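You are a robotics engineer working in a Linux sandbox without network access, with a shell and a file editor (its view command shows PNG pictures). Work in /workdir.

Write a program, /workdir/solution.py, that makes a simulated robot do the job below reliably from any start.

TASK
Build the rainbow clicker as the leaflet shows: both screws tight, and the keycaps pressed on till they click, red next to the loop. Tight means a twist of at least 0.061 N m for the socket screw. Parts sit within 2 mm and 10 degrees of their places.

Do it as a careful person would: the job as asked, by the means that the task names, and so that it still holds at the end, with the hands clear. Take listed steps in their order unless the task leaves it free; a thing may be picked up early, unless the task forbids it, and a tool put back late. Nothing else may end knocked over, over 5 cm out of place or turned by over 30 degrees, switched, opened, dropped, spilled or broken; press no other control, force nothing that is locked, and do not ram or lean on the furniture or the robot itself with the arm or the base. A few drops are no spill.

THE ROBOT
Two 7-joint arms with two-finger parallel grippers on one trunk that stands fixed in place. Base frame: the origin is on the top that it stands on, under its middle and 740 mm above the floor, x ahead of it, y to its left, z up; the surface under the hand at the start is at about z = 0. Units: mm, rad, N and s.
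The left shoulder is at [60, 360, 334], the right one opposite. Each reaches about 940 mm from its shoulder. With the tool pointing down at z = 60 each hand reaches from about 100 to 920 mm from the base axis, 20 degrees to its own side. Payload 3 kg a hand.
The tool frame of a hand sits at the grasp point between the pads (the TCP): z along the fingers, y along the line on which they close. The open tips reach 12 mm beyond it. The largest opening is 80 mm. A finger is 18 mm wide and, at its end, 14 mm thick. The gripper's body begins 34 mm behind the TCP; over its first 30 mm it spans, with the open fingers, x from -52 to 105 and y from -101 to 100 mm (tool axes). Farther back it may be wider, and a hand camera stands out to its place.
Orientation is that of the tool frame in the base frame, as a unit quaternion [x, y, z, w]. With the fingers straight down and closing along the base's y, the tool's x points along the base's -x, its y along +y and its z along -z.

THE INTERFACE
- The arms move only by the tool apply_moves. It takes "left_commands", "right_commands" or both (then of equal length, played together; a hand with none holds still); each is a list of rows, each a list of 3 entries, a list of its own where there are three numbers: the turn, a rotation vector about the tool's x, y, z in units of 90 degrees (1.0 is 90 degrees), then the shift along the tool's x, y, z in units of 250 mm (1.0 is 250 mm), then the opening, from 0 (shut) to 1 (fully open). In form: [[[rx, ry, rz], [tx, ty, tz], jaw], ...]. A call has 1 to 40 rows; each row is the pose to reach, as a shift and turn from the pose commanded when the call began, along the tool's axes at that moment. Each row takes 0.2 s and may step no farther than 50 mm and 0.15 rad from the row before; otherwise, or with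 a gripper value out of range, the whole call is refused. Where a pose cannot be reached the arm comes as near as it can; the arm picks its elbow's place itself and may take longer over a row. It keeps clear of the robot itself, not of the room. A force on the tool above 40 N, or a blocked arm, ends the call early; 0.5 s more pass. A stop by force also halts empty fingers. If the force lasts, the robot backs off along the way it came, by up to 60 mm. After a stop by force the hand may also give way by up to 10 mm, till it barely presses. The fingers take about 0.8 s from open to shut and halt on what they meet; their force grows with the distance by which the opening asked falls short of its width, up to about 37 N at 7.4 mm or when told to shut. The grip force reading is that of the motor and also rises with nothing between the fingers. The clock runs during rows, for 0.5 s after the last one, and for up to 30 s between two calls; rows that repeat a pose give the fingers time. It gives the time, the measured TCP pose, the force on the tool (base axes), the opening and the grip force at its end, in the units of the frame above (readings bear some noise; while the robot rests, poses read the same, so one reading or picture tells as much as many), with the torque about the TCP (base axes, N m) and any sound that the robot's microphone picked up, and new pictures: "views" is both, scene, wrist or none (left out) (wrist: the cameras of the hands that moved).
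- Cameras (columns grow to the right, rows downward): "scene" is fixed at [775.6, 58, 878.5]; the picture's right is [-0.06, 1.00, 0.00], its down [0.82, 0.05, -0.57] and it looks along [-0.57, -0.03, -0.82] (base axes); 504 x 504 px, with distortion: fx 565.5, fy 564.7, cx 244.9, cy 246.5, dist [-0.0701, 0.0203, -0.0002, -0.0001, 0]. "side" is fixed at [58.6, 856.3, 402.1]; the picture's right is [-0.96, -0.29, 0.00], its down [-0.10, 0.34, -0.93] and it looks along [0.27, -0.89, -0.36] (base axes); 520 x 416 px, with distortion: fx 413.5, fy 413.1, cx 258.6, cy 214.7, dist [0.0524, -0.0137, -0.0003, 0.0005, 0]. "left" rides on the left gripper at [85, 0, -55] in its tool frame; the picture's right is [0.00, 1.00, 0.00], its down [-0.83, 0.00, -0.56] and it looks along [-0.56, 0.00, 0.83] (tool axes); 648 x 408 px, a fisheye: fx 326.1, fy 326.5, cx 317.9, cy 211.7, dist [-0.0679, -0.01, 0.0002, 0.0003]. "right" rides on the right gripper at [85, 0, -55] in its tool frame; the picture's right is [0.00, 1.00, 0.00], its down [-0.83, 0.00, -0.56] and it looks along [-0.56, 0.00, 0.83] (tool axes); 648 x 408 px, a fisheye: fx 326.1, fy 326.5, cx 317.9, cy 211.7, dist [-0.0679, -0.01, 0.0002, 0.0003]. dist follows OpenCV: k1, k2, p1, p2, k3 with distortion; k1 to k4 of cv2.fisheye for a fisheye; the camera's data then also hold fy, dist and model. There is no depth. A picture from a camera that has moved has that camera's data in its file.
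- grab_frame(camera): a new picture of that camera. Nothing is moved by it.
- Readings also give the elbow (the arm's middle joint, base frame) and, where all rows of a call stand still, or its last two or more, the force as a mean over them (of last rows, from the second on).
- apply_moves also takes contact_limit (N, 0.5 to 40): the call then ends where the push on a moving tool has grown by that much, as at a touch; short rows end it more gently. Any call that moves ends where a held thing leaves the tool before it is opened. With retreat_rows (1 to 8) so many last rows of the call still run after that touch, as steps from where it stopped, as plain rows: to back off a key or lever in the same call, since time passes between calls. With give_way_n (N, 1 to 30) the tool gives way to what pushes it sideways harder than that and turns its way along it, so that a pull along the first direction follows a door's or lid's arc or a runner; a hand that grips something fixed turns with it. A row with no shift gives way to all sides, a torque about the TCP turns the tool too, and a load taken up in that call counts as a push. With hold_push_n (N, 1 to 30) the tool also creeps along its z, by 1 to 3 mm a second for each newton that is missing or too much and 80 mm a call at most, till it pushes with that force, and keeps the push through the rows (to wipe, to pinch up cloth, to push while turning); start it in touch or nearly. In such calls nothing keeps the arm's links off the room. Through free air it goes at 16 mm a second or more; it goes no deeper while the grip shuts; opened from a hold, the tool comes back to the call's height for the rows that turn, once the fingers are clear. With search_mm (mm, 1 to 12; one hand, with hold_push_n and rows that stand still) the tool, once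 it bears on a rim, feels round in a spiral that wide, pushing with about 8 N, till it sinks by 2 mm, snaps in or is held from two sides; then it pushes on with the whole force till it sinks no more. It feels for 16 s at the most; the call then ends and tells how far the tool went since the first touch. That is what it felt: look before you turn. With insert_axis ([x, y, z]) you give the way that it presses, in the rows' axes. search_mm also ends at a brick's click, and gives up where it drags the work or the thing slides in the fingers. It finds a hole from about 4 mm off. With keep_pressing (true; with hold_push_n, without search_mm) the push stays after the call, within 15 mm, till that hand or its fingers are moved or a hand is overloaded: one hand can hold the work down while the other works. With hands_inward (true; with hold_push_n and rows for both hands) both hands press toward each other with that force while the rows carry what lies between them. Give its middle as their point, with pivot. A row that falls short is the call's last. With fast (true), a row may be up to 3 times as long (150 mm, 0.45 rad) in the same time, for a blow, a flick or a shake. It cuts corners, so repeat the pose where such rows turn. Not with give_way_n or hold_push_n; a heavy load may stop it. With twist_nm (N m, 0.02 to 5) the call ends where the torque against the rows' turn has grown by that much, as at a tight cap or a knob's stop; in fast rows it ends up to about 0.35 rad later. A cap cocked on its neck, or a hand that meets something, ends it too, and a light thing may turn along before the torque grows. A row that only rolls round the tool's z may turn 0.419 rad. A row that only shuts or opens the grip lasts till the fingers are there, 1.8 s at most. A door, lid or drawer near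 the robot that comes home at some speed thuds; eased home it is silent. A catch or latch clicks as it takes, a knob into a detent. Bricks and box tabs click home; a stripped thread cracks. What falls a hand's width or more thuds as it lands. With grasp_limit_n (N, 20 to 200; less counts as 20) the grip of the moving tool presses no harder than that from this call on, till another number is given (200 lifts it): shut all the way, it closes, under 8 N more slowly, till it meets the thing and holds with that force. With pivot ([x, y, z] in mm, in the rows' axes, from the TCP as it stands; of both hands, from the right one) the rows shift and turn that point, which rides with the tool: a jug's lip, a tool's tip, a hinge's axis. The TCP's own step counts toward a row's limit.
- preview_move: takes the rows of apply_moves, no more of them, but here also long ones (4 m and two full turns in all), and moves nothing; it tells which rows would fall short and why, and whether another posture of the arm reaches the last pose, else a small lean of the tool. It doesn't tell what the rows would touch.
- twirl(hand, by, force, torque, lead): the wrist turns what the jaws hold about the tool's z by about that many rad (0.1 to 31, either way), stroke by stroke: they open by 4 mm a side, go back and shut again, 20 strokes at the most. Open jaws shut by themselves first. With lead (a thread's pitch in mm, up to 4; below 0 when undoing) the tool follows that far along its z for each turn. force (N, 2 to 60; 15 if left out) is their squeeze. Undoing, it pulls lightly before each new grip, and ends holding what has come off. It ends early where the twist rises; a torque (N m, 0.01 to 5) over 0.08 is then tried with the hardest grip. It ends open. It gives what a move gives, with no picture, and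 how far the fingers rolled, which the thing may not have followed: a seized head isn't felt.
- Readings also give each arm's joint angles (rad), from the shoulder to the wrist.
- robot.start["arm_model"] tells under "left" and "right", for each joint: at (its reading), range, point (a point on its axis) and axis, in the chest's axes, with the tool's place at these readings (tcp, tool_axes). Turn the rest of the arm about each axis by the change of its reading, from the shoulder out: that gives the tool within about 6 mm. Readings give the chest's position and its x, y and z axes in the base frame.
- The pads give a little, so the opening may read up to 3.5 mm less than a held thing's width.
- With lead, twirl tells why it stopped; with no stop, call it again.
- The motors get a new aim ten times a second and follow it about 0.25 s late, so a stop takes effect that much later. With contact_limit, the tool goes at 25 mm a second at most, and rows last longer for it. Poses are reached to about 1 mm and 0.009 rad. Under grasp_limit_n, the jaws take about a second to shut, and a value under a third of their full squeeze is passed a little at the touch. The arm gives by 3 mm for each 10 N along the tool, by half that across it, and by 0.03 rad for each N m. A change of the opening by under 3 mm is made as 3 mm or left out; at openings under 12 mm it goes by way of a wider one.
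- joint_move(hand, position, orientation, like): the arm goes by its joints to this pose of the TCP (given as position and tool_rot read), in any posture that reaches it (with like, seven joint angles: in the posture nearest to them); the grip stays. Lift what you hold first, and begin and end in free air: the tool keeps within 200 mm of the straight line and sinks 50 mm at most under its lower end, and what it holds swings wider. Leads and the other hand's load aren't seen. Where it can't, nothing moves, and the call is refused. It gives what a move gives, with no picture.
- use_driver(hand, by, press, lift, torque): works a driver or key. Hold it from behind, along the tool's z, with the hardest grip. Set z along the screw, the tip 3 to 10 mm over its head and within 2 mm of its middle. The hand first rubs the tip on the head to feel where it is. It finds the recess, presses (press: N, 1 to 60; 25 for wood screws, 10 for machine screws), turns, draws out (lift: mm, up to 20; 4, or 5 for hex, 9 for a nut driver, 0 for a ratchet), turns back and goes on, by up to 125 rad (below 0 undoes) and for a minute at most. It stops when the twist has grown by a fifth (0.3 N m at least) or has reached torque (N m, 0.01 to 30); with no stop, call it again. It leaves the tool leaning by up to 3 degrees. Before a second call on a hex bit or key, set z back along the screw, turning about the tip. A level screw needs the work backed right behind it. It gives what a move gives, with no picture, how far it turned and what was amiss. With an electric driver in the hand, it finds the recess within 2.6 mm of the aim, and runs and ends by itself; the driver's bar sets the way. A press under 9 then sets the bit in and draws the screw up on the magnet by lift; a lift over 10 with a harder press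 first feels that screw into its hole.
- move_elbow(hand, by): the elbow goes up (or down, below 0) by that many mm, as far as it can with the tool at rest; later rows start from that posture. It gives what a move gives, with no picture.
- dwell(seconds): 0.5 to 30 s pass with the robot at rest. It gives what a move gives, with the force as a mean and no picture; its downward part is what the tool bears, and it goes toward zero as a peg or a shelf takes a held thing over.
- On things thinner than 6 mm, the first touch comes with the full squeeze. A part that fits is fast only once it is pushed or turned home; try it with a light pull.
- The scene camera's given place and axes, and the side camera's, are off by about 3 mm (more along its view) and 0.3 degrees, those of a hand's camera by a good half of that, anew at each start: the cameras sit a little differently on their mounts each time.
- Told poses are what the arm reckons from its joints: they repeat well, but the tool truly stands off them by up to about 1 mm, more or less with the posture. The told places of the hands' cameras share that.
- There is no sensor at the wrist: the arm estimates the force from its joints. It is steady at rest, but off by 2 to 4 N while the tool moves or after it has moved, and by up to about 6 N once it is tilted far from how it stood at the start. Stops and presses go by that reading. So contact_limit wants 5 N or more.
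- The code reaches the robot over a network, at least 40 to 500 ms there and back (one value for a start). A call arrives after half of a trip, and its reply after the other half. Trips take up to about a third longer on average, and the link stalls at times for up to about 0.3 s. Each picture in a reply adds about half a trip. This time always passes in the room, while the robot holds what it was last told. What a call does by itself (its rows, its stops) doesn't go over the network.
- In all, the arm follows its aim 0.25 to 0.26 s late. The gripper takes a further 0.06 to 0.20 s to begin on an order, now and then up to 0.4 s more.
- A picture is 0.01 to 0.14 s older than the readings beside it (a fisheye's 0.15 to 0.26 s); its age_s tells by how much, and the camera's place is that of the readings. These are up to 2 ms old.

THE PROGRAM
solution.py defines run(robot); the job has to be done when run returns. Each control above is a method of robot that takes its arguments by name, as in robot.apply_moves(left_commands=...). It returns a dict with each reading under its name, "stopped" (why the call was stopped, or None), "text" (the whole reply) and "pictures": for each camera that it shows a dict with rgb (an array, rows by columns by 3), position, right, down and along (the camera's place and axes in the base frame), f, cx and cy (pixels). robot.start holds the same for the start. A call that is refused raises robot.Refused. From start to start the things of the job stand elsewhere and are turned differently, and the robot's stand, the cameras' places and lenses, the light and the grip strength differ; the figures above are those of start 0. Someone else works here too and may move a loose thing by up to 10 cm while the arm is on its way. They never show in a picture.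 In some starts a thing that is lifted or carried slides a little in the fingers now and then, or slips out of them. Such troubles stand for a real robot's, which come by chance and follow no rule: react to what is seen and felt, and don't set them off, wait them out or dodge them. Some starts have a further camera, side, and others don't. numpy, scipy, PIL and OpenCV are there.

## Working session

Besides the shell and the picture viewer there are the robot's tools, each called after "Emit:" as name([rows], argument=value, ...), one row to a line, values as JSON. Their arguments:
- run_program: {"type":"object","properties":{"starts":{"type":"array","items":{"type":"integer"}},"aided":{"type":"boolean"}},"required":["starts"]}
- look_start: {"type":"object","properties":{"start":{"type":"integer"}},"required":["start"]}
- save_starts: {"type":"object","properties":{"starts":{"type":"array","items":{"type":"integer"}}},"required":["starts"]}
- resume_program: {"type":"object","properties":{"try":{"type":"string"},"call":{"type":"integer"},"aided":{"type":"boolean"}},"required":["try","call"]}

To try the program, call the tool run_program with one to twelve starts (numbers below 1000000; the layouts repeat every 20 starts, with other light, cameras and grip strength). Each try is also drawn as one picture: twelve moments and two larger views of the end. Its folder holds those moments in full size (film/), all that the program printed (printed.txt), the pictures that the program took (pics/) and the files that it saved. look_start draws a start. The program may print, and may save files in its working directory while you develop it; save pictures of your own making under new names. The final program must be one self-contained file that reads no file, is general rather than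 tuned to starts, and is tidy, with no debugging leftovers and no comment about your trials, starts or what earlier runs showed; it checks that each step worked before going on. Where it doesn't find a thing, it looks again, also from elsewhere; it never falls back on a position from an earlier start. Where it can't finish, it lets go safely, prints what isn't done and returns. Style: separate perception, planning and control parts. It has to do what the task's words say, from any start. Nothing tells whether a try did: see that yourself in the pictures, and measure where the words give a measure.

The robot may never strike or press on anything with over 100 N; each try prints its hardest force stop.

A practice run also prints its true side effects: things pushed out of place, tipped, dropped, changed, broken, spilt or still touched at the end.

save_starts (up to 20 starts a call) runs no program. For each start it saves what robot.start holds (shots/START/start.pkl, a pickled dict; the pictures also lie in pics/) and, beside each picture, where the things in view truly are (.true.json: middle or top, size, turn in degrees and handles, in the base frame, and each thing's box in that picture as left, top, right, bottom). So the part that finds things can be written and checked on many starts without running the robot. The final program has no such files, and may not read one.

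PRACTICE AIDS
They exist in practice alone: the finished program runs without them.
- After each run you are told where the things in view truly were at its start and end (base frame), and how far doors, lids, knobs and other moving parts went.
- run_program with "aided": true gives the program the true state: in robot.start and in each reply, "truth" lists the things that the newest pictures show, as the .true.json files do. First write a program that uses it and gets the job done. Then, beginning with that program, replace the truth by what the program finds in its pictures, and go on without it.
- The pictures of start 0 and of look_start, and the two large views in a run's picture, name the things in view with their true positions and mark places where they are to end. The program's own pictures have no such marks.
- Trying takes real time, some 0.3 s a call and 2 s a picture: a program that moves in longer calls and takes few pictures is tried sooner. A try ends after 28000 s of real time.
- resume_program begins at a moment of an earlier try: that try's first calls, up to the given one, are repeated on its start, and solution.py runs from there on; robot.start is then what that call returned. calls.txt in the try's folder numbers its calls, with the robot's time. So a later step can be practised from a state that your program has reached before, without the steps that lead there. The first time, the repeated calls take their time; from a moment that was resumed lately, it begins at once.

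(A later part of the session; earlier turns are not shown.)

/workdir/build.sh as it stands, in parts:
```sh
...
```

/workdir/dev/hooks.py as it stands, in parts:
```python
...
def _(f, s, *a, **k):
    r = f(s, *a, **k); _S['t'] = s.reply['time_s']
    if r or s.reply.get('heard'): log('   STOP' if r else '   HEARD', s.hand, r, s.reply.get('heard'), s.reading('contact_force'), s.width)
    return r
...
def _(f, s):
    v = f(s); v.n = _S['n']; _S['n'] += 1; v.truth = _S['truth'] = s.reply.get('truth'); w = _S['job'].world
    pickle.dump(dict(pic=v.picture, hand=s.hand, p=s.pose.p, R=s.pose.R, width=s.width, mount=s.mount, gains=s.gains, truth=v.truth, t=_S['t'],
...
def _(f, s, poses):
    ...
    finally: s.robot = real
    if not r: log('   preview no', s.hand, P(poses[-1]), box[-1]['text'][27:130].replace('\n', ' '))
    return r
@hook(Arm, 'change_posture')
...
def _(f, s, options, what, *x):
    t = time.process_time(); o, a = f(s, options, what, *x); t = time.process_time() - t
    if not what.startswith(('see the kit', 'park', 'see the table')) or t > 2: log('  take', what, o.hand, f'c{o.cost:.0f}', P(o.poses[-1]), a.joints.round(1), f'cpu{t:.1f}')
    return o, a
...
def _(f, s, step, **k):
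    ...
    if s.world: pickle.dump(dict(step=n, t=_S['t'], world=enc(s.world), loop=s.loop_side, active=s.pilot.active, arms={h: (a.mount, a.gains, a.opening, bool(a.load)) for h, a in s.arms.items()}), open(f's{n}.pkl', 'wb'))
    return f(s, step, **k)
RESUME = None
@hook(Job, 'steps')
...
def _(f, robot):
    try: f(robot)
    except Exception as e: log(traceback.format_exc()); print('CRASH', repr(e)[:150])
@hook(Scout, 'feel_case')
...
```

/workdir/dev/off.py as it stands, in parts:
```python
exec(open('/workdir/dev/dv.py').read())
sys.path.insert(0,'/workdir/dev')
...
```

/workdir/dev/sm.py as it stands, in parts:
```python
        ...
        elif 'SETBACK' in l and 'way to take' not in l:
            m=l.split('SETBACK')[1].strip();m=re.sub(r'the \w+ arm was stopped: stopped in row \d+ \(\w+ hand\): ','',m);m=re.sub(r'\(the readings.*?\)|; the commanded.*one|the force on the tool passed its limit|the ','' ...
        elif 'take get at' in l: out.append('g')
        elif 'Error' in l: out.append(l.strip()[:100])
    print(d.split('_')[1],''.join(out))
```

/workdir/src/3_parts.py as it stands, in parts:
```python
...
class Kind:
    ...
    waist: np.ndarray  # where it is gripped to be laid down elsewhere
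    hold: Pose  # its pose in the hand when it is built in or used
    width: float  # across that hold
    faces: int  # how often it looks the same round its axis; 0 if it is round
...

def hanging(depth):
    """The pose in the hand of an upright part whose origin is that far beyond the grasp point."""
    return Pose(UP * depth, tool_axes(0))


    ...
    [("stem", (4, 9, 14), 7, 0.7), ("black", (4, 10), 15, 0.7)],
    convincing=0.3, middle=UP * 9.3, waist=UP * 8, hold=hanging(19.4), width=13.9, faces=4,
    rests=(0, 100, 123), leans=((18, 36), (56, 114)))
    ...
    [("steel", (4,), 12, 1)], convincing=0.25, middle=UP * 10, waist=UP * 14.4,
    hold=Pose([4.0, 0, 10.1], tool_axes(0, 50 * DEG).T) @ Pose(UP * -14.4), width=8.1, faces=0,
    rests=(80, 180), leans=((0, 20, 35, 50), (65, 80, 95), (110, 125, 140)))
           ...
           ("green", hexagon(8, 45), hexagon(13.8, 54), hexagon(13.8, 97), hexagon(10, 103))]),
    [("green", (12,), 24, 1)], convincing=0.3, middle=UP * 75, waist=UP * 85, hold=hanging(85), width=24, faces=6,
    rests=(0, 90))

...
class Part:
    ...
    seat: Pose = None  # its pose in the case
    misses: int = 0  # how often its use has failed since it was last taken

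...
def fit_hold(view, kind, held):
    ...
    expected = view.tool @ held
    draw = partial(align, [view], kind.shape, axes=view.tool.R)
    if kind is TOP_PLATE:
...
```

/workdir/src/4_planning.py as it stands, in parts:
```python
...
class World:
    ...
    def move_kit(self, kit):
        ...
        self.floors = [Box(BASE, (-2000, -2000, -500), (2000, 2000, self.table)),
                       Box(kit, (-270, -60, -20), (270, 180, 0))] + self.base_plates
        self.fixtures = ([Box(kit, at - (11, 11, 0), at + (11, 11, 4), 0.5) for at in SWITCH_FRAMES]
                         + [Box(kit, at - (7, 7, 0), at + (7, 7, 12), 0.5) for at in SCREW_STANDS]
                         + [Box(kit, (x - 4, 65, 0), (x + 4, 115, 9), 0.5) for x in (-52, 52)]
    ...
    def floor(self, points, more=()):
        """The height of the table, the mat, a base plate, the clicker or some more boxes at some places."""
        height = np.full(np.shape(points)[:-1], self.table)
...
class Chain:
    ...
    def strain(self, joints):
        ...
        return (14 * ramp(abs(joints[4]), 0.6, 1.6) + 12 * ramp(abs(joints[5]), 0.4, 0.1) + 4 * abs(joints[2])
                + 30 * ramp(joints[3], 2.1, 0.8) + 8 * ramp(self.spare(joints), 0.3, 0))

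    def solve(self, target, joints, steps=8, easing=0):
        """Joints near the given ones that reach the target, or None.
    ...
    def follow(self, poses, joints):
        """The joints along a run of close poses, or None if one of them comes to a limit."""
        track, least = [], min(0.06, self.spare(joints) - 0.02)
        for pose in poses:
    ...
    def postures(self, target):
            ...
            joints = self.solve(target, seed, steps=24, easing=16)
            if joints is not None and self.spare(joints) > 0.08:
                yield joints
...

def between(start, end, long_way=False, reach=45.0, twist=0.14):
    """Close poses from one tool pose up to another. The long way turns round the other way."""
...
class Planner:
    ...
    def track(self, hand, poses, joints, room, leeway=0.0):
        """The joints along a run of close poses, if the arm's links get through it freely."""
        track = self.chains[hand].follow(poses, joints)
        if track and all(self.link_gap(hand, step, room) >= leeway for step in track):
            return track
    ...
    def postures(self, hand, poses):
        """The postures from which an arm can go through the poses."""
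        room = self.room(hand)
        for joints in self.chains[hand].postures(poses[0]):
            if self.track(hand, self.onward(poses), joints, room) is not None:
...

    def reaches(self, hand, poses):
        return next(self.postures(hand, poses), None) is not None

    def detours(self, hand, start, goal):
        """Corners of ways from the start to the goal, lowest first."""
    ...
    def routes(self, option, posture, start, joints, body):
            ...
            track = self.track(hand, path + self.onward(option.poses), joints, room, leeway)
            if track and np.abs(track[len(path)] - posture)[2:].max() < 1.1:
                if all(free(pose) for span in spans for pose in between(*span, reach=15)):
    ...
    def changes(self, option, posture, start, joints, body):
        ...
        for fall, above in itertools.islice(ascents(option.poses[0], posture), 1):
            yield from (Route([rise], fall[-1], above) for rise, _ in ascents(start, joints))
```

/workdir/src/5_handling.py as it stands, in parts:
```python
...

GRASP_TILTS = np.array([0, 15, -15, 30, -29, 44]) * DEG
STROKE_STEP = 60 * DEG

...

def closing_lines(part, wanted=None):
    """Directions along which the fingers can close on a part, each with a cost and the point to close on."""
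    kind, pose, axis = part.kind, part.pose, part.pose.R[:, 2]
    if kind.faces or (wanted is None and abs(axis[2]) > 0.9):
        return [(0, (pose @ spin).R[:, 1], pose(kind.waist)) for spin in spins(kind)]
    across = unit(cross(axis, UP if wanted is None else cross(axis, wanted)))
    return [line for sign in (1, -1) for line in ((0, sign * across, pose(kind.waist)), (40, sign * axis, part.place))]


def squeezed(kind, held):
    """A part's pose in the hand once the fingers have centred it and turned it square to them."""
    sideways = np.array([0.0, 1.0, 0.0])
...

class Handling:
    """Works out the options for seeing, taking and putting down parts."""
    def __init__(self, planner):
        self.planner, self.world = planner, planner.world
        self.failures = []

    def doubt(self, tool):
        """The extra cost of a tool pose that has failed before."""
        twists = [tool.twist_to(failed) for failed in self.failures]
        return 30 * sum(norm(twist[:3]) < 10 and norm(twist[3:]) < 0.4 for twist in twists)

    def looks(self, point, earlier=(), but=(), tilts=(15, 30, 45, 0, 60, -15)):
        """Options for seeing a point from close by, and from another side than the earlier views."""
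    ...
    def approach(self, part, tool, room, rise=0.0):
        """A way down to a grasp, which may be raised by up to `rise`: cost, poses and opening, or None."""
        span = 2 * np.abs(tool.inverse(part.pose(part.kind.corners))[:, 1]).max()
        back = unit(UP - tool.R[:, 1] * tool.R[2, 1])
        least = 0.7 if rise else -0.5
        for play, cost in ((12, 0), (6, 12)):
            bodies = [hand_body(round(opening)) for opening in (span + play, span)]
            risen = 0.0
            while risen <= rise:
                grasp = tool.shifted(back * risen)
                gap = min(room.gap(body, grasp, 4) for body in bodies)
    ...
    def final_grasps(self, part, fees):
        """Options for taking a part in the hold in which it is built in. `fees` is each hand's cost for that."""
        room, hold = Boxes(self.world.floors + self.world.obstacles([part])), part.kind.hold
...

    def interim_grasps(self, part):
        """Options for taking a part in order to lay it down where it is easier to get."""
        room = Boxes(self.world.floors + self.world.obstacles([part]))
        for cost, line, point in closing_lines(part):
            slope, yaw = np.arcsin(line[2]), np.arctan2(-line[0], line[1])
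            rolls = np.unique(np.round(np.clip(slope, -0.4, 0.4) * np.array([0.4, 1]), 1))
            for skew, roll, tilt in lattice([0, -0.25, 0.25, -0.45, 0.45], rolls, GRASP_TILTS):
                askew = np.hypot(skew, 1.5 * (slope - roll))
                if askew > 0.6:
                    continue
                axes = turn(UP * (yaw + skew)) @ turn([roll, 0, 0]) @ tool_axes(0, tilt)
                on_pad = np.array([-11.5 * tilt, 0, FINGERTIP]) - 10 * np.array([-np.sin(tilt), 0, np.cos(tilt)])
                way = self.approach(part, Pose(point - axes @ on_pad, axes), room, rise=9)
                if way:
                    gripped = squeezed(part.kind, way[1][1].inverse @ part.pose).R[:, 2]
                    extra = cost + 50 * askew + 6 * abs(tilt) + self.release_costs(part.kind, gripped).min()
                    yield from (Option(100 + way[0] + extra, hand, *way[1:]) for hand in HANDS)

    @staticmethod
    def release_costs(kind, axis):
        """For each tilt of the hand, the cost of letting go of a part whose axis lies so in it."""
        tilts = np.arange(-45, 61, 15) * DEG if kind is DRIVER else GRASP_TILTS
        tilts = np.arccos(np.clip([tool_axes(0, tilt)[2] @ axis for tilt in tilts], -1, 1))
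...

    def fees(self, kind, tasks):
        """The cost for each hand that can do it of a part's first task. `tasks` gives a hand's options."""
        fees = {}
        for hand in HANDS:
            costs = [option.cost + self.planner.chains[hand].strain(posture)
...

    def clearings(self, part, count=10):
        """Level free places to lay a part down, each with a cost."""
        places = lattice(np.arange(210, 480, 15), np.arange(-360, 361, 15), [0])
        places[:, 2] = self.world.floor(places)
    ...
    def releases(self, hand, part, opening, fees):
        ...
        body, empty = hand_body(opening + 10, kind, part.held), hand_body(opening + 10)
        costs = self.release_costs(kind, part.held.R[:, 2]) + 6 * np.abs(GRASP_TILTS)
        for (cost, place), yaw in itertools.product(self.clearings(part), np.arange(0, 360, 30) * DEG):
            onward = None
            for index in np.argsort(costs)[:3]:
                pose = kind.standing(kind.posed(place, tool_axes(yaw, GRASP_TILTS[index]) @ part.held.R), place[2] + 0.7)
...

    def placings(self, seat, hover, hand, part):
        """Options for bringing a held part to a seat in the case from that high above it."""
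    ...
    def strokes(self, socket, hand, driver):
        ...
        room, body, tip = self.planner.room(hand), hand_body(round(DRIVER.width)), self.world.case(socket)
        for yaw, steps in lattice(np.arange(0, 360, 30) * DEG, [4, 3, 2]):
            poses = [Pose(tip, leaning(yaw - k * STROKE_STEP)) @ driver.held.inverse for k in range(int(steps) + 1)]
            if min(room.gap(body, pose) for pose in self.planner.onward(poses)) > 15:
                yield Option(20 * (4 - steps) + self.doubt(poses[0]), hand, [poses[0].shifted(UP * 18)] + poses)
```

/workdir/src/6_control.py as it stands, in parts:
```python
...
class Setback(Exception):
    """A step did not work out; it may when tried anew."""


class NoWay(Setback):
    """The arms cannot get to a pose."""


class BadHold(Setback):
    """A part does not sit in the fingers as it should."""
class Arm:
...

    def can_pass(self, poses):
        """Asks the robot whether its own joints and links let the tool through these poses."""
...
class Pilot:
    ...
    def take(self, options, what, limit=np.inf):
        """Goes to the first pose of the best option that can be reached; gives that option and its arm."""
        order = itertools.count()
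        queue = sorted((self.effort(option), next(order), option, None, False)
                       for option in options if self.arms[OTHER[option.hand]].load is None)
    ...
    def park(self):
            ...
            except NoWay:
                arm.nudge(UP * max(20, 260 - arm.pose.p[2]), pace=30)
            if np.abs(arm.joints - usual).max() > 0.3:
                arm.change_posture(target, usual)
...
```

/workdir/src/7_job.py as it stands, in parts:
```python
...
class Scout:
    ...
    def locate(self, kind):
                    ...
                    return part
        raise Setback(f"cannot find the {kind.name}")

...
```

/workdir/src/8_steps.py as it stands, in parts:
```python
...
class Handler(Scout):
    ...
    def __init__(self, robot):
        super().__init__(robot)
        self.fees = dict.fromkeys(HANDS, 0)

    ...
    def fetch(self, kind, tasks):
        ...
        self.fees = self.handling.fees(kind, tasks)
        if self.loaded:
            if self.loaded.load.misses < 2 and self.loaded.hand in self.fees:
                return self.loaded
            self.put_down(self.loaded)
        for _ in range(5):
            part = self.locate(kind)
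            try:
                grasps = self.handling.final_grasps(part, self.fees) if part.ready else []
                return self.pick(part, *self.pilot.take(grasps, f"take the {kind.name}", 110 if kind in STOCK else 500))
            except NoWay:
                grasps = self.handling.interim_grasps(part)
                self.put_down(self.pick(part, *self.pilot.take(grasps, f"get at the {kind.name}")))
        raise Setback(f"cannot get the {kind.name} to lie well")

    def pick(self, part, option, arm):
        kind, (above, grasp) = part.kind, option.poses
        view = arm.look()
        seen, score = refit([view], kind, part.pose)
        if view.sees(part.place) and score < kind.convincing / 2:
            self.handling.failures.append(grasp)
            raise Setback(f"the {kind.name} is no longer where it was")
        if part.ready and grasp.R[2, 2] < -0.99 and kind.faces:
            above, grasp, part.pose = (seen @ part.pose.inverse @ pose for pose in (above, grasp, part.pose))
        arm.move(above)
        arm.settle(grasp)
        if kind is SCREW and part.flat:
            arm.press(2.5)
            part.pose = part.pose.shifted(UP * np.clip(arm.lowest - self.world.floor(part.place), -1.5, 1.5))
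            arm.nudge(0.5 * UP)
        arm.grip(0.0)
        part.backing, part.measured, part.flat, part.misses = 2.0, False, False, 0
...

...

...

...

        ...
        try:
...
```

View /workdir/pics/a.png

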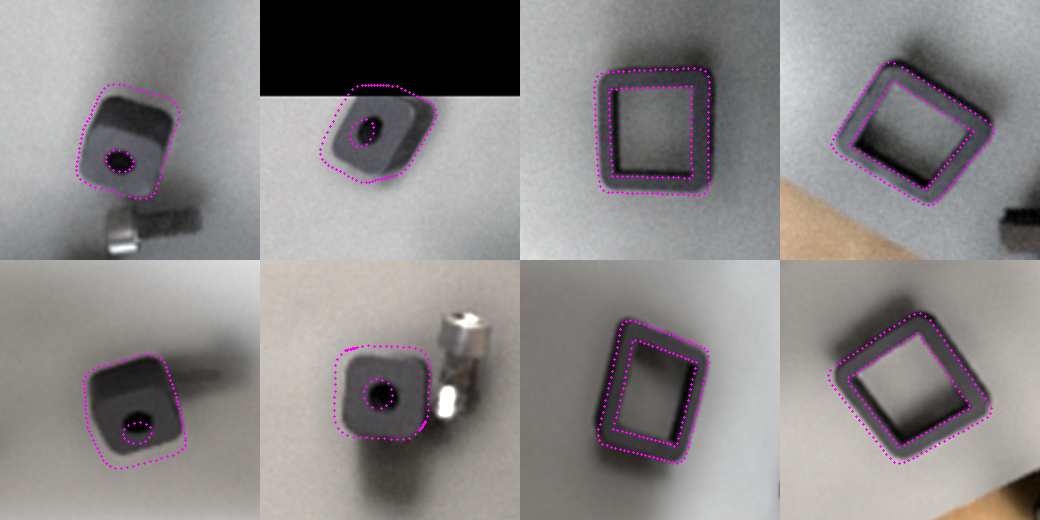

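```bash
cd /workdir
cat > /tmp/e.py <<'E'
import sys;sys.path.insert(0,'/workdir/dev')
from ed import *
rep('''                       Box(kit, (-270, -60, -20), (270, 180, 0))] + self.base_plates''','''                       Box(kit, (-270, -60, -20), (270, 180, 0))]''')
rep('''at - (11, 11, 0), at + (11, 11, 4), 0.5)''','''at - (11, 11, 0), at + (11, 11, 2.5), 0.5)''')
rep('''at - (7, 7, 0), at + (7, 7, 12), 0.5)''','''at - (5, 5, 0), at + (5, 5, 9), 1.4)''')
rep('''the table, the mat, a base plate, the clicker or''','''the table, the mat, the clicker or''')
rep('''+ 30 * ramp(joints[3], 2.1, 0.8) + 8 * ramp(self.spare(joints), 0.3, 0))''',
'''+ 30 * ramp(joints[3], 2.1, 0.8) + 25 * ramp(abs(joints[4]), 0.6, 1.3) * ramp(joints[3], 2.7, 2.9)
                + np.interp(self.spare(joints), (0.03, 0.12, 0.3), (45, 6, 0)))''')
rep('min(0.06, self.spare(joints) - 0.02)','min(0.03, self.spare(joints) - 0.02)')
rep('self.spare(joints) > 0.08','self.spare(joints) > 0.04')
rep('''    def solve(self, target,''','''    def swivel(self, joints):
        """How far the elbow stands out of the upright plane through the shoulder and the wrist."""
        _, points, _ = self.forward(joints)
        return abs((points[3] - points[0]) @ unit(cross(UP, points[4] - points[0])))

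    def solve(self, target,''')
rep('''def between(start''','''def base_gap(tool):
    """How far a hand is from where the robot stops it short of an arm's base."""
    points = tool(np.vstack([CAMERA_PLACE, lattice([0], [-80, -40, 0, 40, 80], [-60])]))
    return (np.hypot(points[:, 0] - 60, np.abs(points[:, 1]) - 360) - (112, 151, 151, 154, 151, 151)).min()


def between(start''')
rep('''        track = self.chains[hand].follow(poses, joints)
        if track and''','''        track = min(map(base_gap, poses)) > -1 and self.chains[hand].follow(poses, joints)
        if track and''')
rep('''        room = self.room(hand)
        for joints in self.chains[hand].postures(poses[0]):''','''        if min(map(base_gap, poses)) < 1.5:
            return
        room = self.room(hand)
        for joints in self.chains[hand].postures(poses[0]):''')
rep('posture)[2:].max() < 1.1','posture)[3:].max() < 1.1')
rep('''            yield from (Route([rise], fall[-1], above) for rise, _ in ascents(start, joints))''',
'''            for rise, risen in ascents(start, joints):
                if all(room.gap(body, self.chains[hand].forward(step)[0]) > 15 and self.link_gap(hand, step, room) > -10
                       for step in np.linspace(risen, above, 25)):
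                    yield Route([rise], fall[-1], above)''')
span('''    def reaches(self''','''    def detours''','')

span('GRASP_TILTS =','STROKE_STEP =','''RELEASE_TILTS = np.array([0, 15, -15, 30, -29, 44]) * DEG
GRASP_TILTS = np.r_[RELEASE_TILTS, np.array([48, 52, 57]) * DEG]
''')
span('def closing_lines','def squeezed','''def closing_lines(part, wanted=None):
    """Directions along which the fingers can close on a part, each with a cost and the point to close on."""
    kind, pose, axis = part.kind, part.pose, part.pose.R[:, 2]
    if kind.faces or (wanted is None and abs(axis[2]) > 0.9):
        across = [(pose @ spin).R[:, 1] for spin in spins(kind)]
    else:
        across = np.outer((1, -1), unit(cross(axis, UP if wanted is None else cross(axis, wanted))))
    return [(0, line, pose(kind.waist)) for line in across] + [(30, sign * axis, part.place) for sign in (1, -1)]


''')
rep('''class Handling:''','''def landing(kind, tilt):
    """The cost of letting go of a part at a tilt, with the work that then remains, and the tilt it will rest at."""
    def cost(rest):
        fall = abs(tilt / DEG - rest)
        return (1 if kind.faces else 0.4) * (fall + 2 * max(fall - 25, 0) + 0.7 * abs(rest - kind.rests[0]))

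    return min((cost(rest), rest) for rest in kind.rests)


def release_costs(kind, axis):
    """For each tilt of the hand, the cost of letting go of a part whose axis lies so in it."""
    tilts = np.arange(-45, 61, 15) * DEG if kind is DRIVER else RELEASE_TILTS
    return np.array([landing(kind, np.arccos(np.clip(axis @ (np.sin(tilt), 0, -np.cos(tilt)), -1, 1)))[0]
                     for tilt in tilts])


def stances(part, skews=(0,)):
    """Tool poses that have a part between the pads, each with the cost of taking it so and laying it down."""
    for cost, line, point in closing_lines(part):
        slope, yaw = np.arcsin(np.clip(line[2], -1, 1)), np.arctan2(-line[0], line[1])
        rolls = np.unique(np.round(np.clip(slope, -0.4, 0.4) * np.array([0, 0.5, 1]), 1))
        for skew, roll, tilt in lattice(skews, rolls, GRASP_TILTS):
            askew = np.hypot(skew, slope - roll)
            if askew < 0.85:
                axes = turn(UP * (yaw + skew)) @ turn([roll, 0, 0]) @ tool_axes(0, tilt)
                on_pad = np.array([-11.5 * tilt, 0, FINGERTIP]) - 10 * np.array([-np.sin(tilt), 0, np.cos(tilt)])
                tool = Pose(point - axes @ on_pad, axes)
                gripped = squeezed(part.kind, tool.inverse @ part.pose).R[:, 2]
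                yield (cost + 60 * askew + 100 * max(0, askew - 0.5) + 6 * abs(tilt) + 150 * max(0, tilt - 45 * DEG)
                       + release_costs(part.kind, gripped).min()), tool


class Handling:''')
span('''        for play, cost in ((12, 0), (6, 12)):''','''            risen = 0.0''','''        for play, cost in ((12, 0), (6, 12)):
            if span + play > 80:
                continue
            bodies = [hand_body(round(opening)) for opening in np.linspace(span + play, min(span, shut), 3)]
''')
rep('''        span = 2 * np.abs(tool.inverse(part.pose(part.kind.corners))[:, 1]).max()
''','''        across = tool.inverse(part.pose(part.kind.corners))[:, 1]
        span, shut = 2 * np.abs(across).max(), np.ptp(across)
''')
rep('min(span, shut), 3)','shut, 3)')
span('''    def interim_grasps''','''    def fees''','''    def interim_grasps(self, part):
        """Options for taking a part in order to lay it down where it is easier to get, the likeliest first.

        Where there is little room, the part lies toward the pads' edges, or one finger rakes it in.
        """
        room, size = Boxes(self.world.floors + self.world.obstacles([part])), part.kind.width
        shifts = lattice((5.5 + size / 4) * np.array([0, -0.4, 0.4, -0.7, 0.7, -1, 1]), [0, -14, 14, -24, 24], [0])
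        extras = 300 / size * (shifts[:, 0] / shifts[:, 0].max()) ** 2 + 2 * np.abs(shifts[:, 1])
        trials = [(cost + extra, tool.shifted(tool.levelled().R @ shift))
                  for cost, tool in stances(part, np.arange(-45, 46, 15) * DEG) for shift, extra in zip(shifts, extras)]
        for cost, tool in sorted(trials, key=lambda trial: trial[0] + self.doubt(trial[1])):
            way = base_gap(tool) > 1.5 and self.approach(part, tool, room, rise=9)
            if way and np.abs(way[1][1].inverse(part.place) - UP * (FINGERTIP - 9))[[0, 2]].max() < 5.5 + 0.45 * size:
                yield from (Option(100 + way[0] + cost, hand, *way[1:]) for hand in HANDS
                            if next(self.planner.postures(hand, way[1]), None) is not None)

    def least_cost(self, options):
        """The cost, with that of the arm's posture, of the best option that can be reached."""
        return min((option.cost + self.planner.chains[option.hand].strain(posture) for option in options
                    for posture in self.planner.postures(option.hand, option.poses)), default=np.inf)

''')
span('''        fees = {}
''','''    def clearings''','''        fees = {hand: self.least_cost(tasks(hand, Part(kind, None, held=kind.hold))) for hand in HANDS}
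        return {hand: fee + self.handicaps[hand] for hand, fee in fees.items() if fee < np.inf}

''')
rep('''        self.failures = []
''','''        self.failures, self.handicaps = [], dict.fromkeys(HANDS, 0)
''')
span('''        twists = [tool.twist_to(failed)''','''    def looks''','''        return 30 * sum(norm(tool.p - failed.p) < 10 and (tool.R * failed.R).sum() > 2.85 for failed in self.failures)

''')
rep('np.arange(210, 480, 15)','np.arange(150, 480, 15)')
rep('''costs = self.release_costs(kind, part.held.R[:, 2]) + 6 * np.abs(GRASP_TILTS)''','''costs = release_costs(kind, part.held.R[:, 2]) + 6 * np.abs(RELEASE_TILTS)''')
span('''            onward = None
''','''    def placings''','''            onward = {}
            for index in np.argsort(costs)[:3]:
                axes = tool_axes(yaw, RELEASE_TILTS[index]) @ part.held.R
                pose = kind.standing(kind.posed(place, axes), place[2] + 0.7)
                tool = pose @ part.held.inverse
                drop = max(0.0, 1.0 - room.gap(empty, tool, 1))
                poses = [tool.shifted(UP * (drop + 30)), tool.shifted(UP * drop)]
                if drop < 10 and min(room.gap(body, step, 1) for step in between(*poses, reach=10)) > 0.3:
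                    rest = landing(kind, pose.tilt)[1]
                    if rest not in onward:
                        onward[rest] = self.regrasp_cost(kind, pose, rest, place[2], fees)
                    yield Option(cost + costs[index] + 2 * drop + onward[rest] + self.doubt(poses[1]), hand, poses)

    def regrasp_cost(self, kind, pose, rest, floor, fees):
        """What the next grasp will cost once a part let go in this pose has come to rest at a tilt."""
        heading = np.arctan2(pose.R[1, 2], pose.R[0, 2])
        axes = leaning(heading, rest * DEG)
        if rest % 180 == 0:
            axes = turn(swing(pose.R[:, 2], axes[:, 2])) @ pose.R
        part = Part(kind, kind.standing(kind.posed(pose(kind.middle), axes), floor))
        if rest == kind.rests[0]:
            return min(self.least_cost(self.final_grasps(part, fees)) - min(fees.values(), default=0), 200)
        room, tools = Boxes(self.world.floors + self.world.obstacles()), list(stances(part))
        ways = [self.approach(part, tool, room, rise=9) for cost, tool in tools if cost < min(dict(tools)) + 5]
        return min(self.least_cost(Option(way[0], hand, *way[1:]) for way in ways if way for hand in HANDS), 200)

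''')
rep('''    def can_pass(self''','''    def raise_elbow(self):
        with suppress(self.robot.Refused):
            self.reply = self.robot.move_elbow(hand=self.hand, by=150)

    def can_pass(self''')
rep('''        order = itertools.count()
''','''        if self.active and self.planner.chains[self.active].swivel(self.arms[self.active].joints) > 150:
            self.arms[self.active].raise_elbow()
        order = itertools.count()
''')
rep('''                arm.nudge(UP * max(20, 260 - arm.pose.p[2]), pace=30)
            if np.abs(arm.joints - usual).max() > 0.3:''','''                arm.raise_elbow()
                arm.nudge(UP * max(20, 340 - arm.pose.p[2]), pace=20, contact_limit=15)
            if np.abs(arm.joints - usual).max() > 0.3 and arm.pose.p[2] > 300:''')
rep('''    misses: int = 0  # how often its use has failed since it was last taken''','''    chances: int = 0  # how often it may still be tried in the hold that it is in''')
span('''        if self.loaded:
            if self.loaded.load.misses''','''    def pick(''','''        if self.loaded:
            if self.loaded.load.chances > 0 and self.loaded.hand in self.fees:
                return self.loaded
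            self.put_down(self.loaded)
        if not self.fees:
            raise NoWay(f"neither hand can bring the {kind.name} to its place")
        for _ in range(5):
            part = self.locate(kind)
            try:
                grasps = self.handling.final_grasps(part, self.fees) if part.ready else []
                limit = min(self.fees.values()) + (90 if kind in STOCK else 500)
                option, arm = self.pilot.take(grasps, f"take the {kind.name}", limit)
            except NoWay:
                if part.ready and kind not in STOCK:
                    raise
                self.shift(part)
            else:
                self.pick(part, option, arm)
                part.chances = 2
                return arm
        raise Setback(f"cannot get the {kind.name} to lie well")

    def shift(self, part):
        """Takes a part in any hold and puts it down where it lies better."""
        grasps, part.backing = self.handling.interim_grasps(part), 0.7 * part.backing
        for _ in range(6):
            try:
                option, arm = self.pilot.take(list(itertools.islice(grasps, 20)), f"get at the {part.kind.name}")
            except NoWay:
                continue
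            self.pick(part, option, arm)
            return self.put_down(arm)
        raise NoWay(f"cannot get at the {part.kind.name}")

''')
rep('part.flat, part.misses = 2.0, False, False, 0','part.flat, part.chances = 2.0, False, False, 0')
rep('''        if not 0.4 * kind.width < arm.width < option.opening - 3:''','''        if not 2.5 < arm.width < option.opening - 3:''')
rep('''        arm.move(above, reach=10)
        return arm
''','''        arm.move(above, reach=10)
''')
rep('''            if arm.load and arm.width > 0.3 * arm.load.kind.width:
                arm.load.misses += 2 if isinstance(setback, (BadHold, NoWay)) else 1
''','''            if arm.load and arm.width > 2:
                if arm.load.chances > 0 and isinstance(setback, NoWay):
                    self.handling.handicaps[arm.hand] += 100
                arm.load.chances -= 2 if isinstance(setback, (BadHold, NoWay)) else 1
''')
rep('arm.load.misses = 0','arm.load.chances = 2')
span('''        driver = self.locate(DRIVER)
        if not driver.ready''','''    def fit_cap''','''        for _ in range(3):
            driver = self.locate(DRIVER)
            if driver.ready:
                return
            self.shift(driver)
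        raise Setback("the screwdriver does not stay in its holder")

''')
rep('''        for remaining in range(tries, 0, -1):''','''        if self.handling:
            self.handling.handicaps = dict.fromkeys(HANDS, 0)
        for remaining in range(tries, 0, -1):''')
E
python /tmp/e.py; cat >> dev/off.py <<'E'
def synth(s):
    T=census()[s];by=lambda n:[t for t in T if n in t['name']]
    d=by('screwdriver')[0];kit=Pose([*d['centre'][:2],d['centre'][2]-52.5],leaning(d['yaw']*DEG))@Pose(-HOLDER_PLACE);tb=kit.p[2]-8
    L=by('leaflet');lf=Pose([*kit([0,270,0])[:2],tb],leaning(0,LEAFLET_LEAN))
    if L:
        R=leaning(wrap(L[0]['yaw']*DEG,np.pi/2),LEAFLET_LEAN);lf=Pose(np.array(L[0]['centre'])-R[:,2]*152,R)
    cl=[Box(Pose([*t['centre'][:2],0]),(-90,-90,tb),(90,90,70),3) for t in by('shirt')][:2]
    w=World(kit,lf,cl);w.parts=[Part(TOP_PLATE,kit@Pose(PLATE_REST),measured=True,flat=True),Part(DRIVER,w.holder,measured=True,flat=True)]
    for nm,ks in(('key switch',[SWITCH]*6),('socket screw',[SCREW]*2),('keycap',CAPS)):
        for t,k in zip(by(nm),ks):
            c=np.array(t['centre']);mid=UP*(k.corners[:,2].max()/2);best=[]
            for h in np.arange(0,360,90 if t['tilt'] in(0,80,100,123,92) else 15):
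                R=leaning((t['yaw']+h)*DEG,t['tilt']*DEG,-h*DEG);p=Pose(c-R@mid,R)
                best.append((min(0,Boxes(w.floors+w.fixtures).gap(Boxes(k.boxes(BASE)),p)+1.5),-h,p))
            p=max(best,key=lambda b:b[:2])[2];flat=min(abs(t['tilt']-r) for r in k.rests)<2
            if flat: p=k.standing(p,w.floor(c))
            w.parts.append(Part(k,p,1,True,flat))
    return w,Handling(Planner(chains(s),w))
E
cat > dev/t_plan.py <<'E'
exec(open('/workdir/dev/off.py').read())
def best(H,opts):
    b=(np.inf,None)
    for o in sorted(opts,key=lambda o:o.cost):
        if o.cost>b[0]: break
        c=H.least_cost([o])
        if c<b[0]: b=(c,o)
    return b
for s in map(int,sys.argv[1:]):
    w,H=synth(s);out=[]
    for x in SCREW_HOLES:
        f=H.fees(DRIVER,partial(H.strokes,[x,0,DRIVEN_TIP]));g=H.fees(SCREW,partial(H.placings,Pose([x,0,PLATE_SEAT]),12))
        out.append('/'.join(f'{f.get(h,np.inf):.0f}' for h in HANDS)+' scr'+'/'.join(f'{g.get(h,np.inf):.0f}' for h in HANDS))
    out.append('take'+'/'.join(f"{H.least_cost(H.final_grasps(w.parts[1],{h:0})):.0f}" for h in HANDS))
    fees=dict.fromkeys(HANDS,0)
    for p in sorted(w.parts[2:],key=lambda p:([SWITCH,SCREW].index(p.kind) if p.kind in(SWITCH,SCREW) else 2,-np.hypot(p.place[0]-60,abs(p.place[1])-360))):
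        if not p.ready or H.least_cost(H.final_grasps(p,fees))>80:
            t=time.time();c,o=best(H,list(itertools.islice(H.interim_grasps(p),20)));t=time.time()-t
            if c>200 or t>8: out.append(f"\n    {p.kind.name[-6:]}{p.place[:2].round()}t{p.pose.tilt/DEG:.0f} c{c:.0f} "+(f"{o.hand[0]} t{180-o.poses[1].tilt/DEG:.0f} {o.poses[1].inverse(p.place).round()}" if o else '')+f" {t:.0f}s")
        w.parts.remove(p)
    print(s,*out,flush=True)
E
export OMP_NUM_THREADS=1 OPENBLAS_NUM_THREADS=1; (python dev/t_plan.py 0 1 2 3 4 5 6 7 8 9 > /tmp/o1 2>&1 & python dev/t_plan.py 10 11 12 13 14 15 16 17 18 19 > /tmp/o2 2>&1; wait); cat /tmp/o1 /tmp/o2
```

```text
0 32/0 scr-9/-3 0/3 scr-6/-9 take8/0
1 8/0 scr-9/-6 0/36 scr-5/-9 take11/21 
    switch[285. 281.]t123 c202 r t0 [-2.  0.  6.] 1s
2 0/3 scr-9/-9 4/inf scr-0/-9 take30/5
3 0/0 scr-9/-9 1/inf scr2/-9 take24/1
4 2/0 scr-9/-8 0/inf scr-2/-9 take16/36
5 34/0 scr-9/-1 0/2 scr-8/-9 take6/4 
    switch[498. 228.]t123 c209 l t0 [5. 0. 6.] 1s
6 30/0 scr-9/-7 0/inf scr-6/-9 take9/inf
7 inf/0 scr-9/-3 0/5 scr-8/-9 take6/6 
    switch[179. 222.]t123 c266 r t0 [0. 0. 6.] 4s
8 inf/0 scr-9/-1 0/2 scr-7/-9 take6/3 
    screw[530. 255.]t80 c193 r t44 [-8.  0. 11.] 59s
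9 35/0 scr-9/-4 0/5 scr-7/-9 take7/4
10 inf/0 scr-9/-4 0/5 scr-7/-9 take6/2 
    switch[149. 259.]t123 c304 l t48 [-9.  0. 11.] 6s
Traceback (most recent call last):
  File "/workdir/dev/t_plan.py", line 10, in <module>
    w,H=synth(s);out=[]
        ~~~~~^^^
  File "<string>", line 16, in synth
IndexError: list index out of range
```

```bash
cd /workdir; python - <<'E'
s=open('dev/off.py').read()
s=s.replace("""d=by('screwdriver')[0];kit=Pose([*d['centre'][:2],d['centre'][2]-52.5],leaning(d['yaw']*DEG))@Pose(-HOLDER_PLACE)""","""d=by('top plate')[0];kit=Pose([*d['centre'][:2],d['centre'][2]+3],leaning(d['yaw']*DEG))@Pose(-PLATE_REST)""")
open('dev/off.py','w').write(s)
E
export OMP_NUM_THREADS=1 OPENBLAS_NUM_THREADS=1; (python dev/t_plan.py 11 12 13 14  > /tmp/o1 2>&1 & python dev/t_plan.py 15 16 17 18 19 > /tmp/o2 2>&1; wait); cat /tmp/o1 /tmp/o2
```

```text
11 16/0 scr-9/-5 0/8 scr-5/-9 take10/1
12 inf/inf scr-9/2 6/0 scr-9/-9 take0/0
13 0/26 scr-6/-9 inf/inf scr7/-9 takeinf/20
14 inf/0 scr-9/-4 0/6 scr-7/-9 take6/4
15 14/0 scr-9/-5 0/10 scr-5/-9 take10/4
16 inf/0 scr-9/-2 0/3 scr-8/-9 take5/2 
    switch[169. 320.]t123 c292 r t48 [ -7. -24.  13.] 2s
17 inf/0 scr-9/-3 0/4 scr-8/-9 take6/2
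18 0/4 scr-9/-9 inf/inf scr2/-9 take21/45 
    keycap[ 153. -288.]t34 c215 l t30 [-5. -0. 14.] 2s
19 60/0 scr-9/-4 0/15 scr-7/-9 take7/30 
    screw[431.  73.]t80 c181 r t30 [-8.  1.  9.] 10s
```

```bash
cd /workdir; cat > /tmp/e.py <<'E'
import sys;sys.path.insert(0,'/workdir/dev')
from ed import *
rep('''    hold: Pose  # its pose in the hand when it is built in or used
    width: float  # across that hold''','''    holds: list  # the poses in the hand in which it can be built in or used, the best first
    width: float  # across those holds''')
rep('''def hanging(depth):
    """The pose in the hand of an upright part whose origin is that far beyond the grasp point."""
    return Pose(UP * depth, tool_axes(0))
''','''def hanging(depth, tilts=(0,)):
    """The poses, in a hand at some tilts, of an upright part whose origin is that far below the grasp point."""
    return [Pose(UP * depth, tool_axes(0, tilt * DEG)).inverse for tilt in tilts]
''')
rep('hold=hanging(85), width=24, faces=6,\n    rests','holds=hanging(85, (0, -20, -38)),\n    width=24, faces=6, rests')
rep('hold=hanging(','holds=hanging(',0)
rep('hold=Pose([4.0, 0, 10.1], tool_axes(0, 50 * DEG).T) @ Pose(UP * -14.4),','holds=[Pose([4.0, 0, 10.1]) @ hold for hold in hanging(14.4, [50])],')
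span('''        """Options for taking a part in the hold in which''','''    def interim_grasps''','''        """Options for taking a part in a hold in which it is built in. `fees` has the cost of each hand and hold."""
        room = Boxes(self.world.floors + self.world.obstacles([part]))
        for hold in part.kind.holds:
            tools = [part.pose @ spin @ hold.inverse for spin in spins(part.kind)]
            if not part.kind.faces:
                tools = [min(tools, key=lambda tool: tool.R[2, 2])]
            for cost, *way in filter(None, (self.approach(part, tool, room) for tool in tools)):
                yield from (Option(cost + fees[hand, hold], hand, *way) for hand in HANDS if (hand, hold) in fees)

''')
span('''        return min((option.cost + self.planner.chains''','''    def clearings''','''        least = np.inf
        for option in sorted(options, key=lambda option: option.cost):
            if option.cost < least - 5:
                strains = map(self.planner.chains[option.hand].strain, self.planner.postures(option.hand, option.poses))
                least = min(least, option.cost + min(strains, default=np.inf))
        return least

    def fees(self, kind, tasks):
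        """What a part's task costs beyond the least, for each hand and hold that can do it."""
        fees = {(hand, hold): self.least_cost(tasks(hand, Part(kind, None, held=hold))) + self.handicaps[hand] + extra
                for hand in HANDS for hold, extra in zip(kind.holds, (0, 50, 55))}
        return {way: fee - min(fees.values()) for way, fee in fees.items() if fee < np.inf}

''')
rep(''' - min(fees.values(), default=0), 200)''',''', 200)''')
rep('''lattice(np.arange(0, 360, 30) * DEG, [4, 3, 2]):''','''lattice(np.arange(0, 360, 15) * DEG, [4, 3, 2, 1]):''')
rep('''            if min(room.gap(body, pose) for pose in self.planner.onward(poses)) > 15:
                yield Option(20 * (4 - steps)''','''            if all(base_gap(pose) > 2 and room.gap(body, pose) > 15 for pose in self.planner.onward(poses)):
                yield Option(100 / steps''')
rep('''if self.loaded.load.chances > 0 and self.loaded.hand in self.fees:''','''if self.loaded.load.chances > 0:''')
rep('''                limit = min(self.fees.values()) + (90 if kind in STOCK else 500)
                option, arm = self.pilot.take(grasps, f"take the {kind.name}", limit)''','''                option, arm = self.pilot.take(grasps, f"take the {kind.name}", 110 if kind in STOCK else np.inf)''')
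rep('self.fees = dict.fromkeys(HANDS, 0)','self.fees = {}')
rep('kind.shape, axes=view.tool.R)','kind.shape, axes=view.tool.levelled().R)')
E
python /tmp/e.py; python - <<'E'
s=open('/workdir/dev/t_plan.py').read()
a=s.index("    for x in SCREW_HOLES");b=s.index("    for p in sorted")
s=s[:a]+'''    for x in SCREW_HOLES:
        t=time.time();f=H.fees(DRIVER,partial(H.strokes,[x,0,DRIVEN_TIP]));t=time.time()-t;c,o=best(H,H.final_grasps(w.parts[1],f))
        if not o: out.append('NONE');continue
        c2,o2=best(H,H.strokes([x,0,DRIVEN_TIP],o.hand,Part(DRIVER,None,held=o.poses[1].inverse@w.holder)))
        out.append(f'{o.hand[0]} t{180-o.poses[1].tilt/DEG:.0f} c{c:.0f} n{len(o2.poses)-2} c{c2:.0f} {t:.0f}s |')
    if os.environ.get('DRV'): print(s,*out,flush=True);continue
'''+s[b:].replace('final_grasps(p,fees)','final_grasps(p,{(h,p.kind.holds[0]):0 for h in HANDS})')
open('/workdir/dev/t_plan.py','w').write('import os\n'+s)
E
export DRV=1 OMP_NUM_THREADS=1 OPENBLAS_NUM_THREADS=1; (python dev/t_plan.py 0 1 2 3 4 5 6 7 8 9 > /tmp/o1 2>&1 & python dev/t_plan.py 10 11 12 13 14 15 16 17 18 19 > /tmp/o2 2>&1; wait); cat /tmp/o1 /tmp/o2
```

```text
0 r t0 c0 n4 c25 6s | r t0 c3 n4 c28 3s |
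1 l t0 c18 n4 c32 4s | l t0 c11 n4 c25 4s |
2 r t0 c8 n4 c28 3s | l t0 c30 n4 c29 5s |
3 r t0 c1 n4 c25 3s | l t0 c25 n4 c27 5s |
4 l t0 c18 n4 c27 3s | l t0 c16 n4 c25 5s |
5 r t0 c4 n4 c25 5s | l t0 c6 n4 c25 3s |
6 l t0 c34 n4 c51 4s | l t0 c9 n4 c25 4s |
7 r t0 c6 n4 c25 4s | l t0 c6 n4 c25 3s |
8 r t0 c2 n4 c25 4s | r t0 c4 n4 c27 3s |
9 r t0 c4 n4 c25 5s | l t0 c7 n4 c25 2s |
10 r t0 c2 n4 c25 6s | l t0 c6 n4 c25 3s |
11 r t0 c1 n4 c25 4s | r t0 c10 n4 c33 3s |
12 r t0 c0 n1 c103 1s | r t0 c0 n4 c25 3s |
13 r t0 c46 n4 c51 4s | l t38 c30 n2 c61 1s |
14 r t0 c4 n4 c25 6s | l t0 c6 n4 c25 3s |
15 r t0 c4 n4 c25 4s | l t0 c10 n4 c25 3s |
16 r t0 c2 n4 c25 5s | r t0 c5 n4 c28 2s |
17 r t0 c2 n4 c25 5s | r t0 c6 n4 c29 3s |
18 l t0 c21 n4 c25 2s | l t0 c21 n1 c101 1s |
19 r t0 c30 n4 c25 4s | l t0 c7 n4 c25 3s |
```

```bash
cd /workdir; cat > /tmp/e.py <<'E'
import sys;sys.path.insert(0,'/workdir/dev')
from ed import *
rep('''    """A step did not work out; it may when tried anew."""
''','''    """A step did not work out; it may when tried anew."""
    weight = 1  # how much of the patience for a step it uses up


class Lost(Setback):
    """A part is nowhere to be seen."""
    weight = 5
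''')
rep('''    """The arms cannot get to a pose."""
''','''    """The arms cannot get to a pose."""
    weight = 2
''')
rep('raise Setback(f"cannot find the {kind.name}")','raise Lost(f"cannot find the {kind.name}")')
span('''    def attempt(self''','''    def withdraw''','''    def attempt(self, step, patience=14):
        """Does a step, trying anew after each setback as long as the patience lasts."""
        if self.handling:
            self.handling.handicaps = dict.fromkeys(HANDS, 0)
        while True:
            try:
                return step()
            except Setback as setback:
                self.recover(setback)
                patience -= setback.weight
                if patience <= 0:
                    raise

''')
rep('self.withdraw, tries=3','self.withdraw, patience=6')
s=open('/workdir/dev/hooks.py').read()
s=s.replace("""    return f(s, step, **k)
RESUME""","""    _S['begun'] = _S['t']
    try: return f(s, step, **k)
    except Exception as e:
        log('GIVEUP', repr(e)); _S['begun'] = 1e9; _S['bad'] = _S.get('bad', 0) + 1; print('GIVEUP', n)
        if not isinstance(e, (Setback, TimeoutError)): log(traceback.format_exc())
        if _S['bad'] > 2: raise SystemExit
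        for _ in range(3):
            with suppress(Setback):
                s.recover(None)
                if s.loaded: s.put_down(s.loaded)
                break
RESUME""")
s=s.replace("""    v = f(s); v.n =""","""    if _S['t'] - _S.get('begun', 1e9) > 420: raise TimeoutError
    v = f(s); v.n =""")
s=s.replace("except Exception as e: log(traceback.format_exc()); print('CRASH'","except BaseException as e: log(traceback.format_exc()); print('CRASH'")
s=s.replace("s.hand, r, s.reply.get('heard')","s.hand, r and r.split('hand): ')[-1].split('; the comm')[0], s.reply.get('heard')")
s=s.replace("box[-1]['text'][27:130].replace('\\n', ' ')","len(poses[::-(len(poses) // 20 + 1)]), box[-1]['text'].split('(', 1)[-1][:90].replace('\\n', ' ').replace('the arm would meet the ', '')")
s=s.replace("if not what.startswith(('see the kit', 'park', 'see the table')) or t > 2","if not what.startswith(('see the kit', 'park', 'see the table')) or t > 3")
s+='''@hook(Arm, 'raise_elbow')
def _(f, s):
    q = s.joints; f(s); log('   elbow', q, s.joints)
'''
open('/workdir/dev/hooks.py','w').write(s)
s=open('/workdir/dev/sm.py').read()
s=s.replace("        elif 'Error' in l","        elif 'GIVEUP' in l: out.append('GIVEUP')\n        elif 'Error' in l")
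s=s.replace("out.append(f'[{m}]')","(out.append(f'[{m}]') if not any(o.startswith('['+m.rsplit(' v',1)[0]) for o in out[max([i for i,o in enumerate(out) if o[0]=='|']+[0]):]) else out.append('+'))")
open('/workdir/dev/sm.py','w').write(s)
E
python /tmp/e.py; ./build.sh dev/hooks.py
```

```text
2386 solution.py
```

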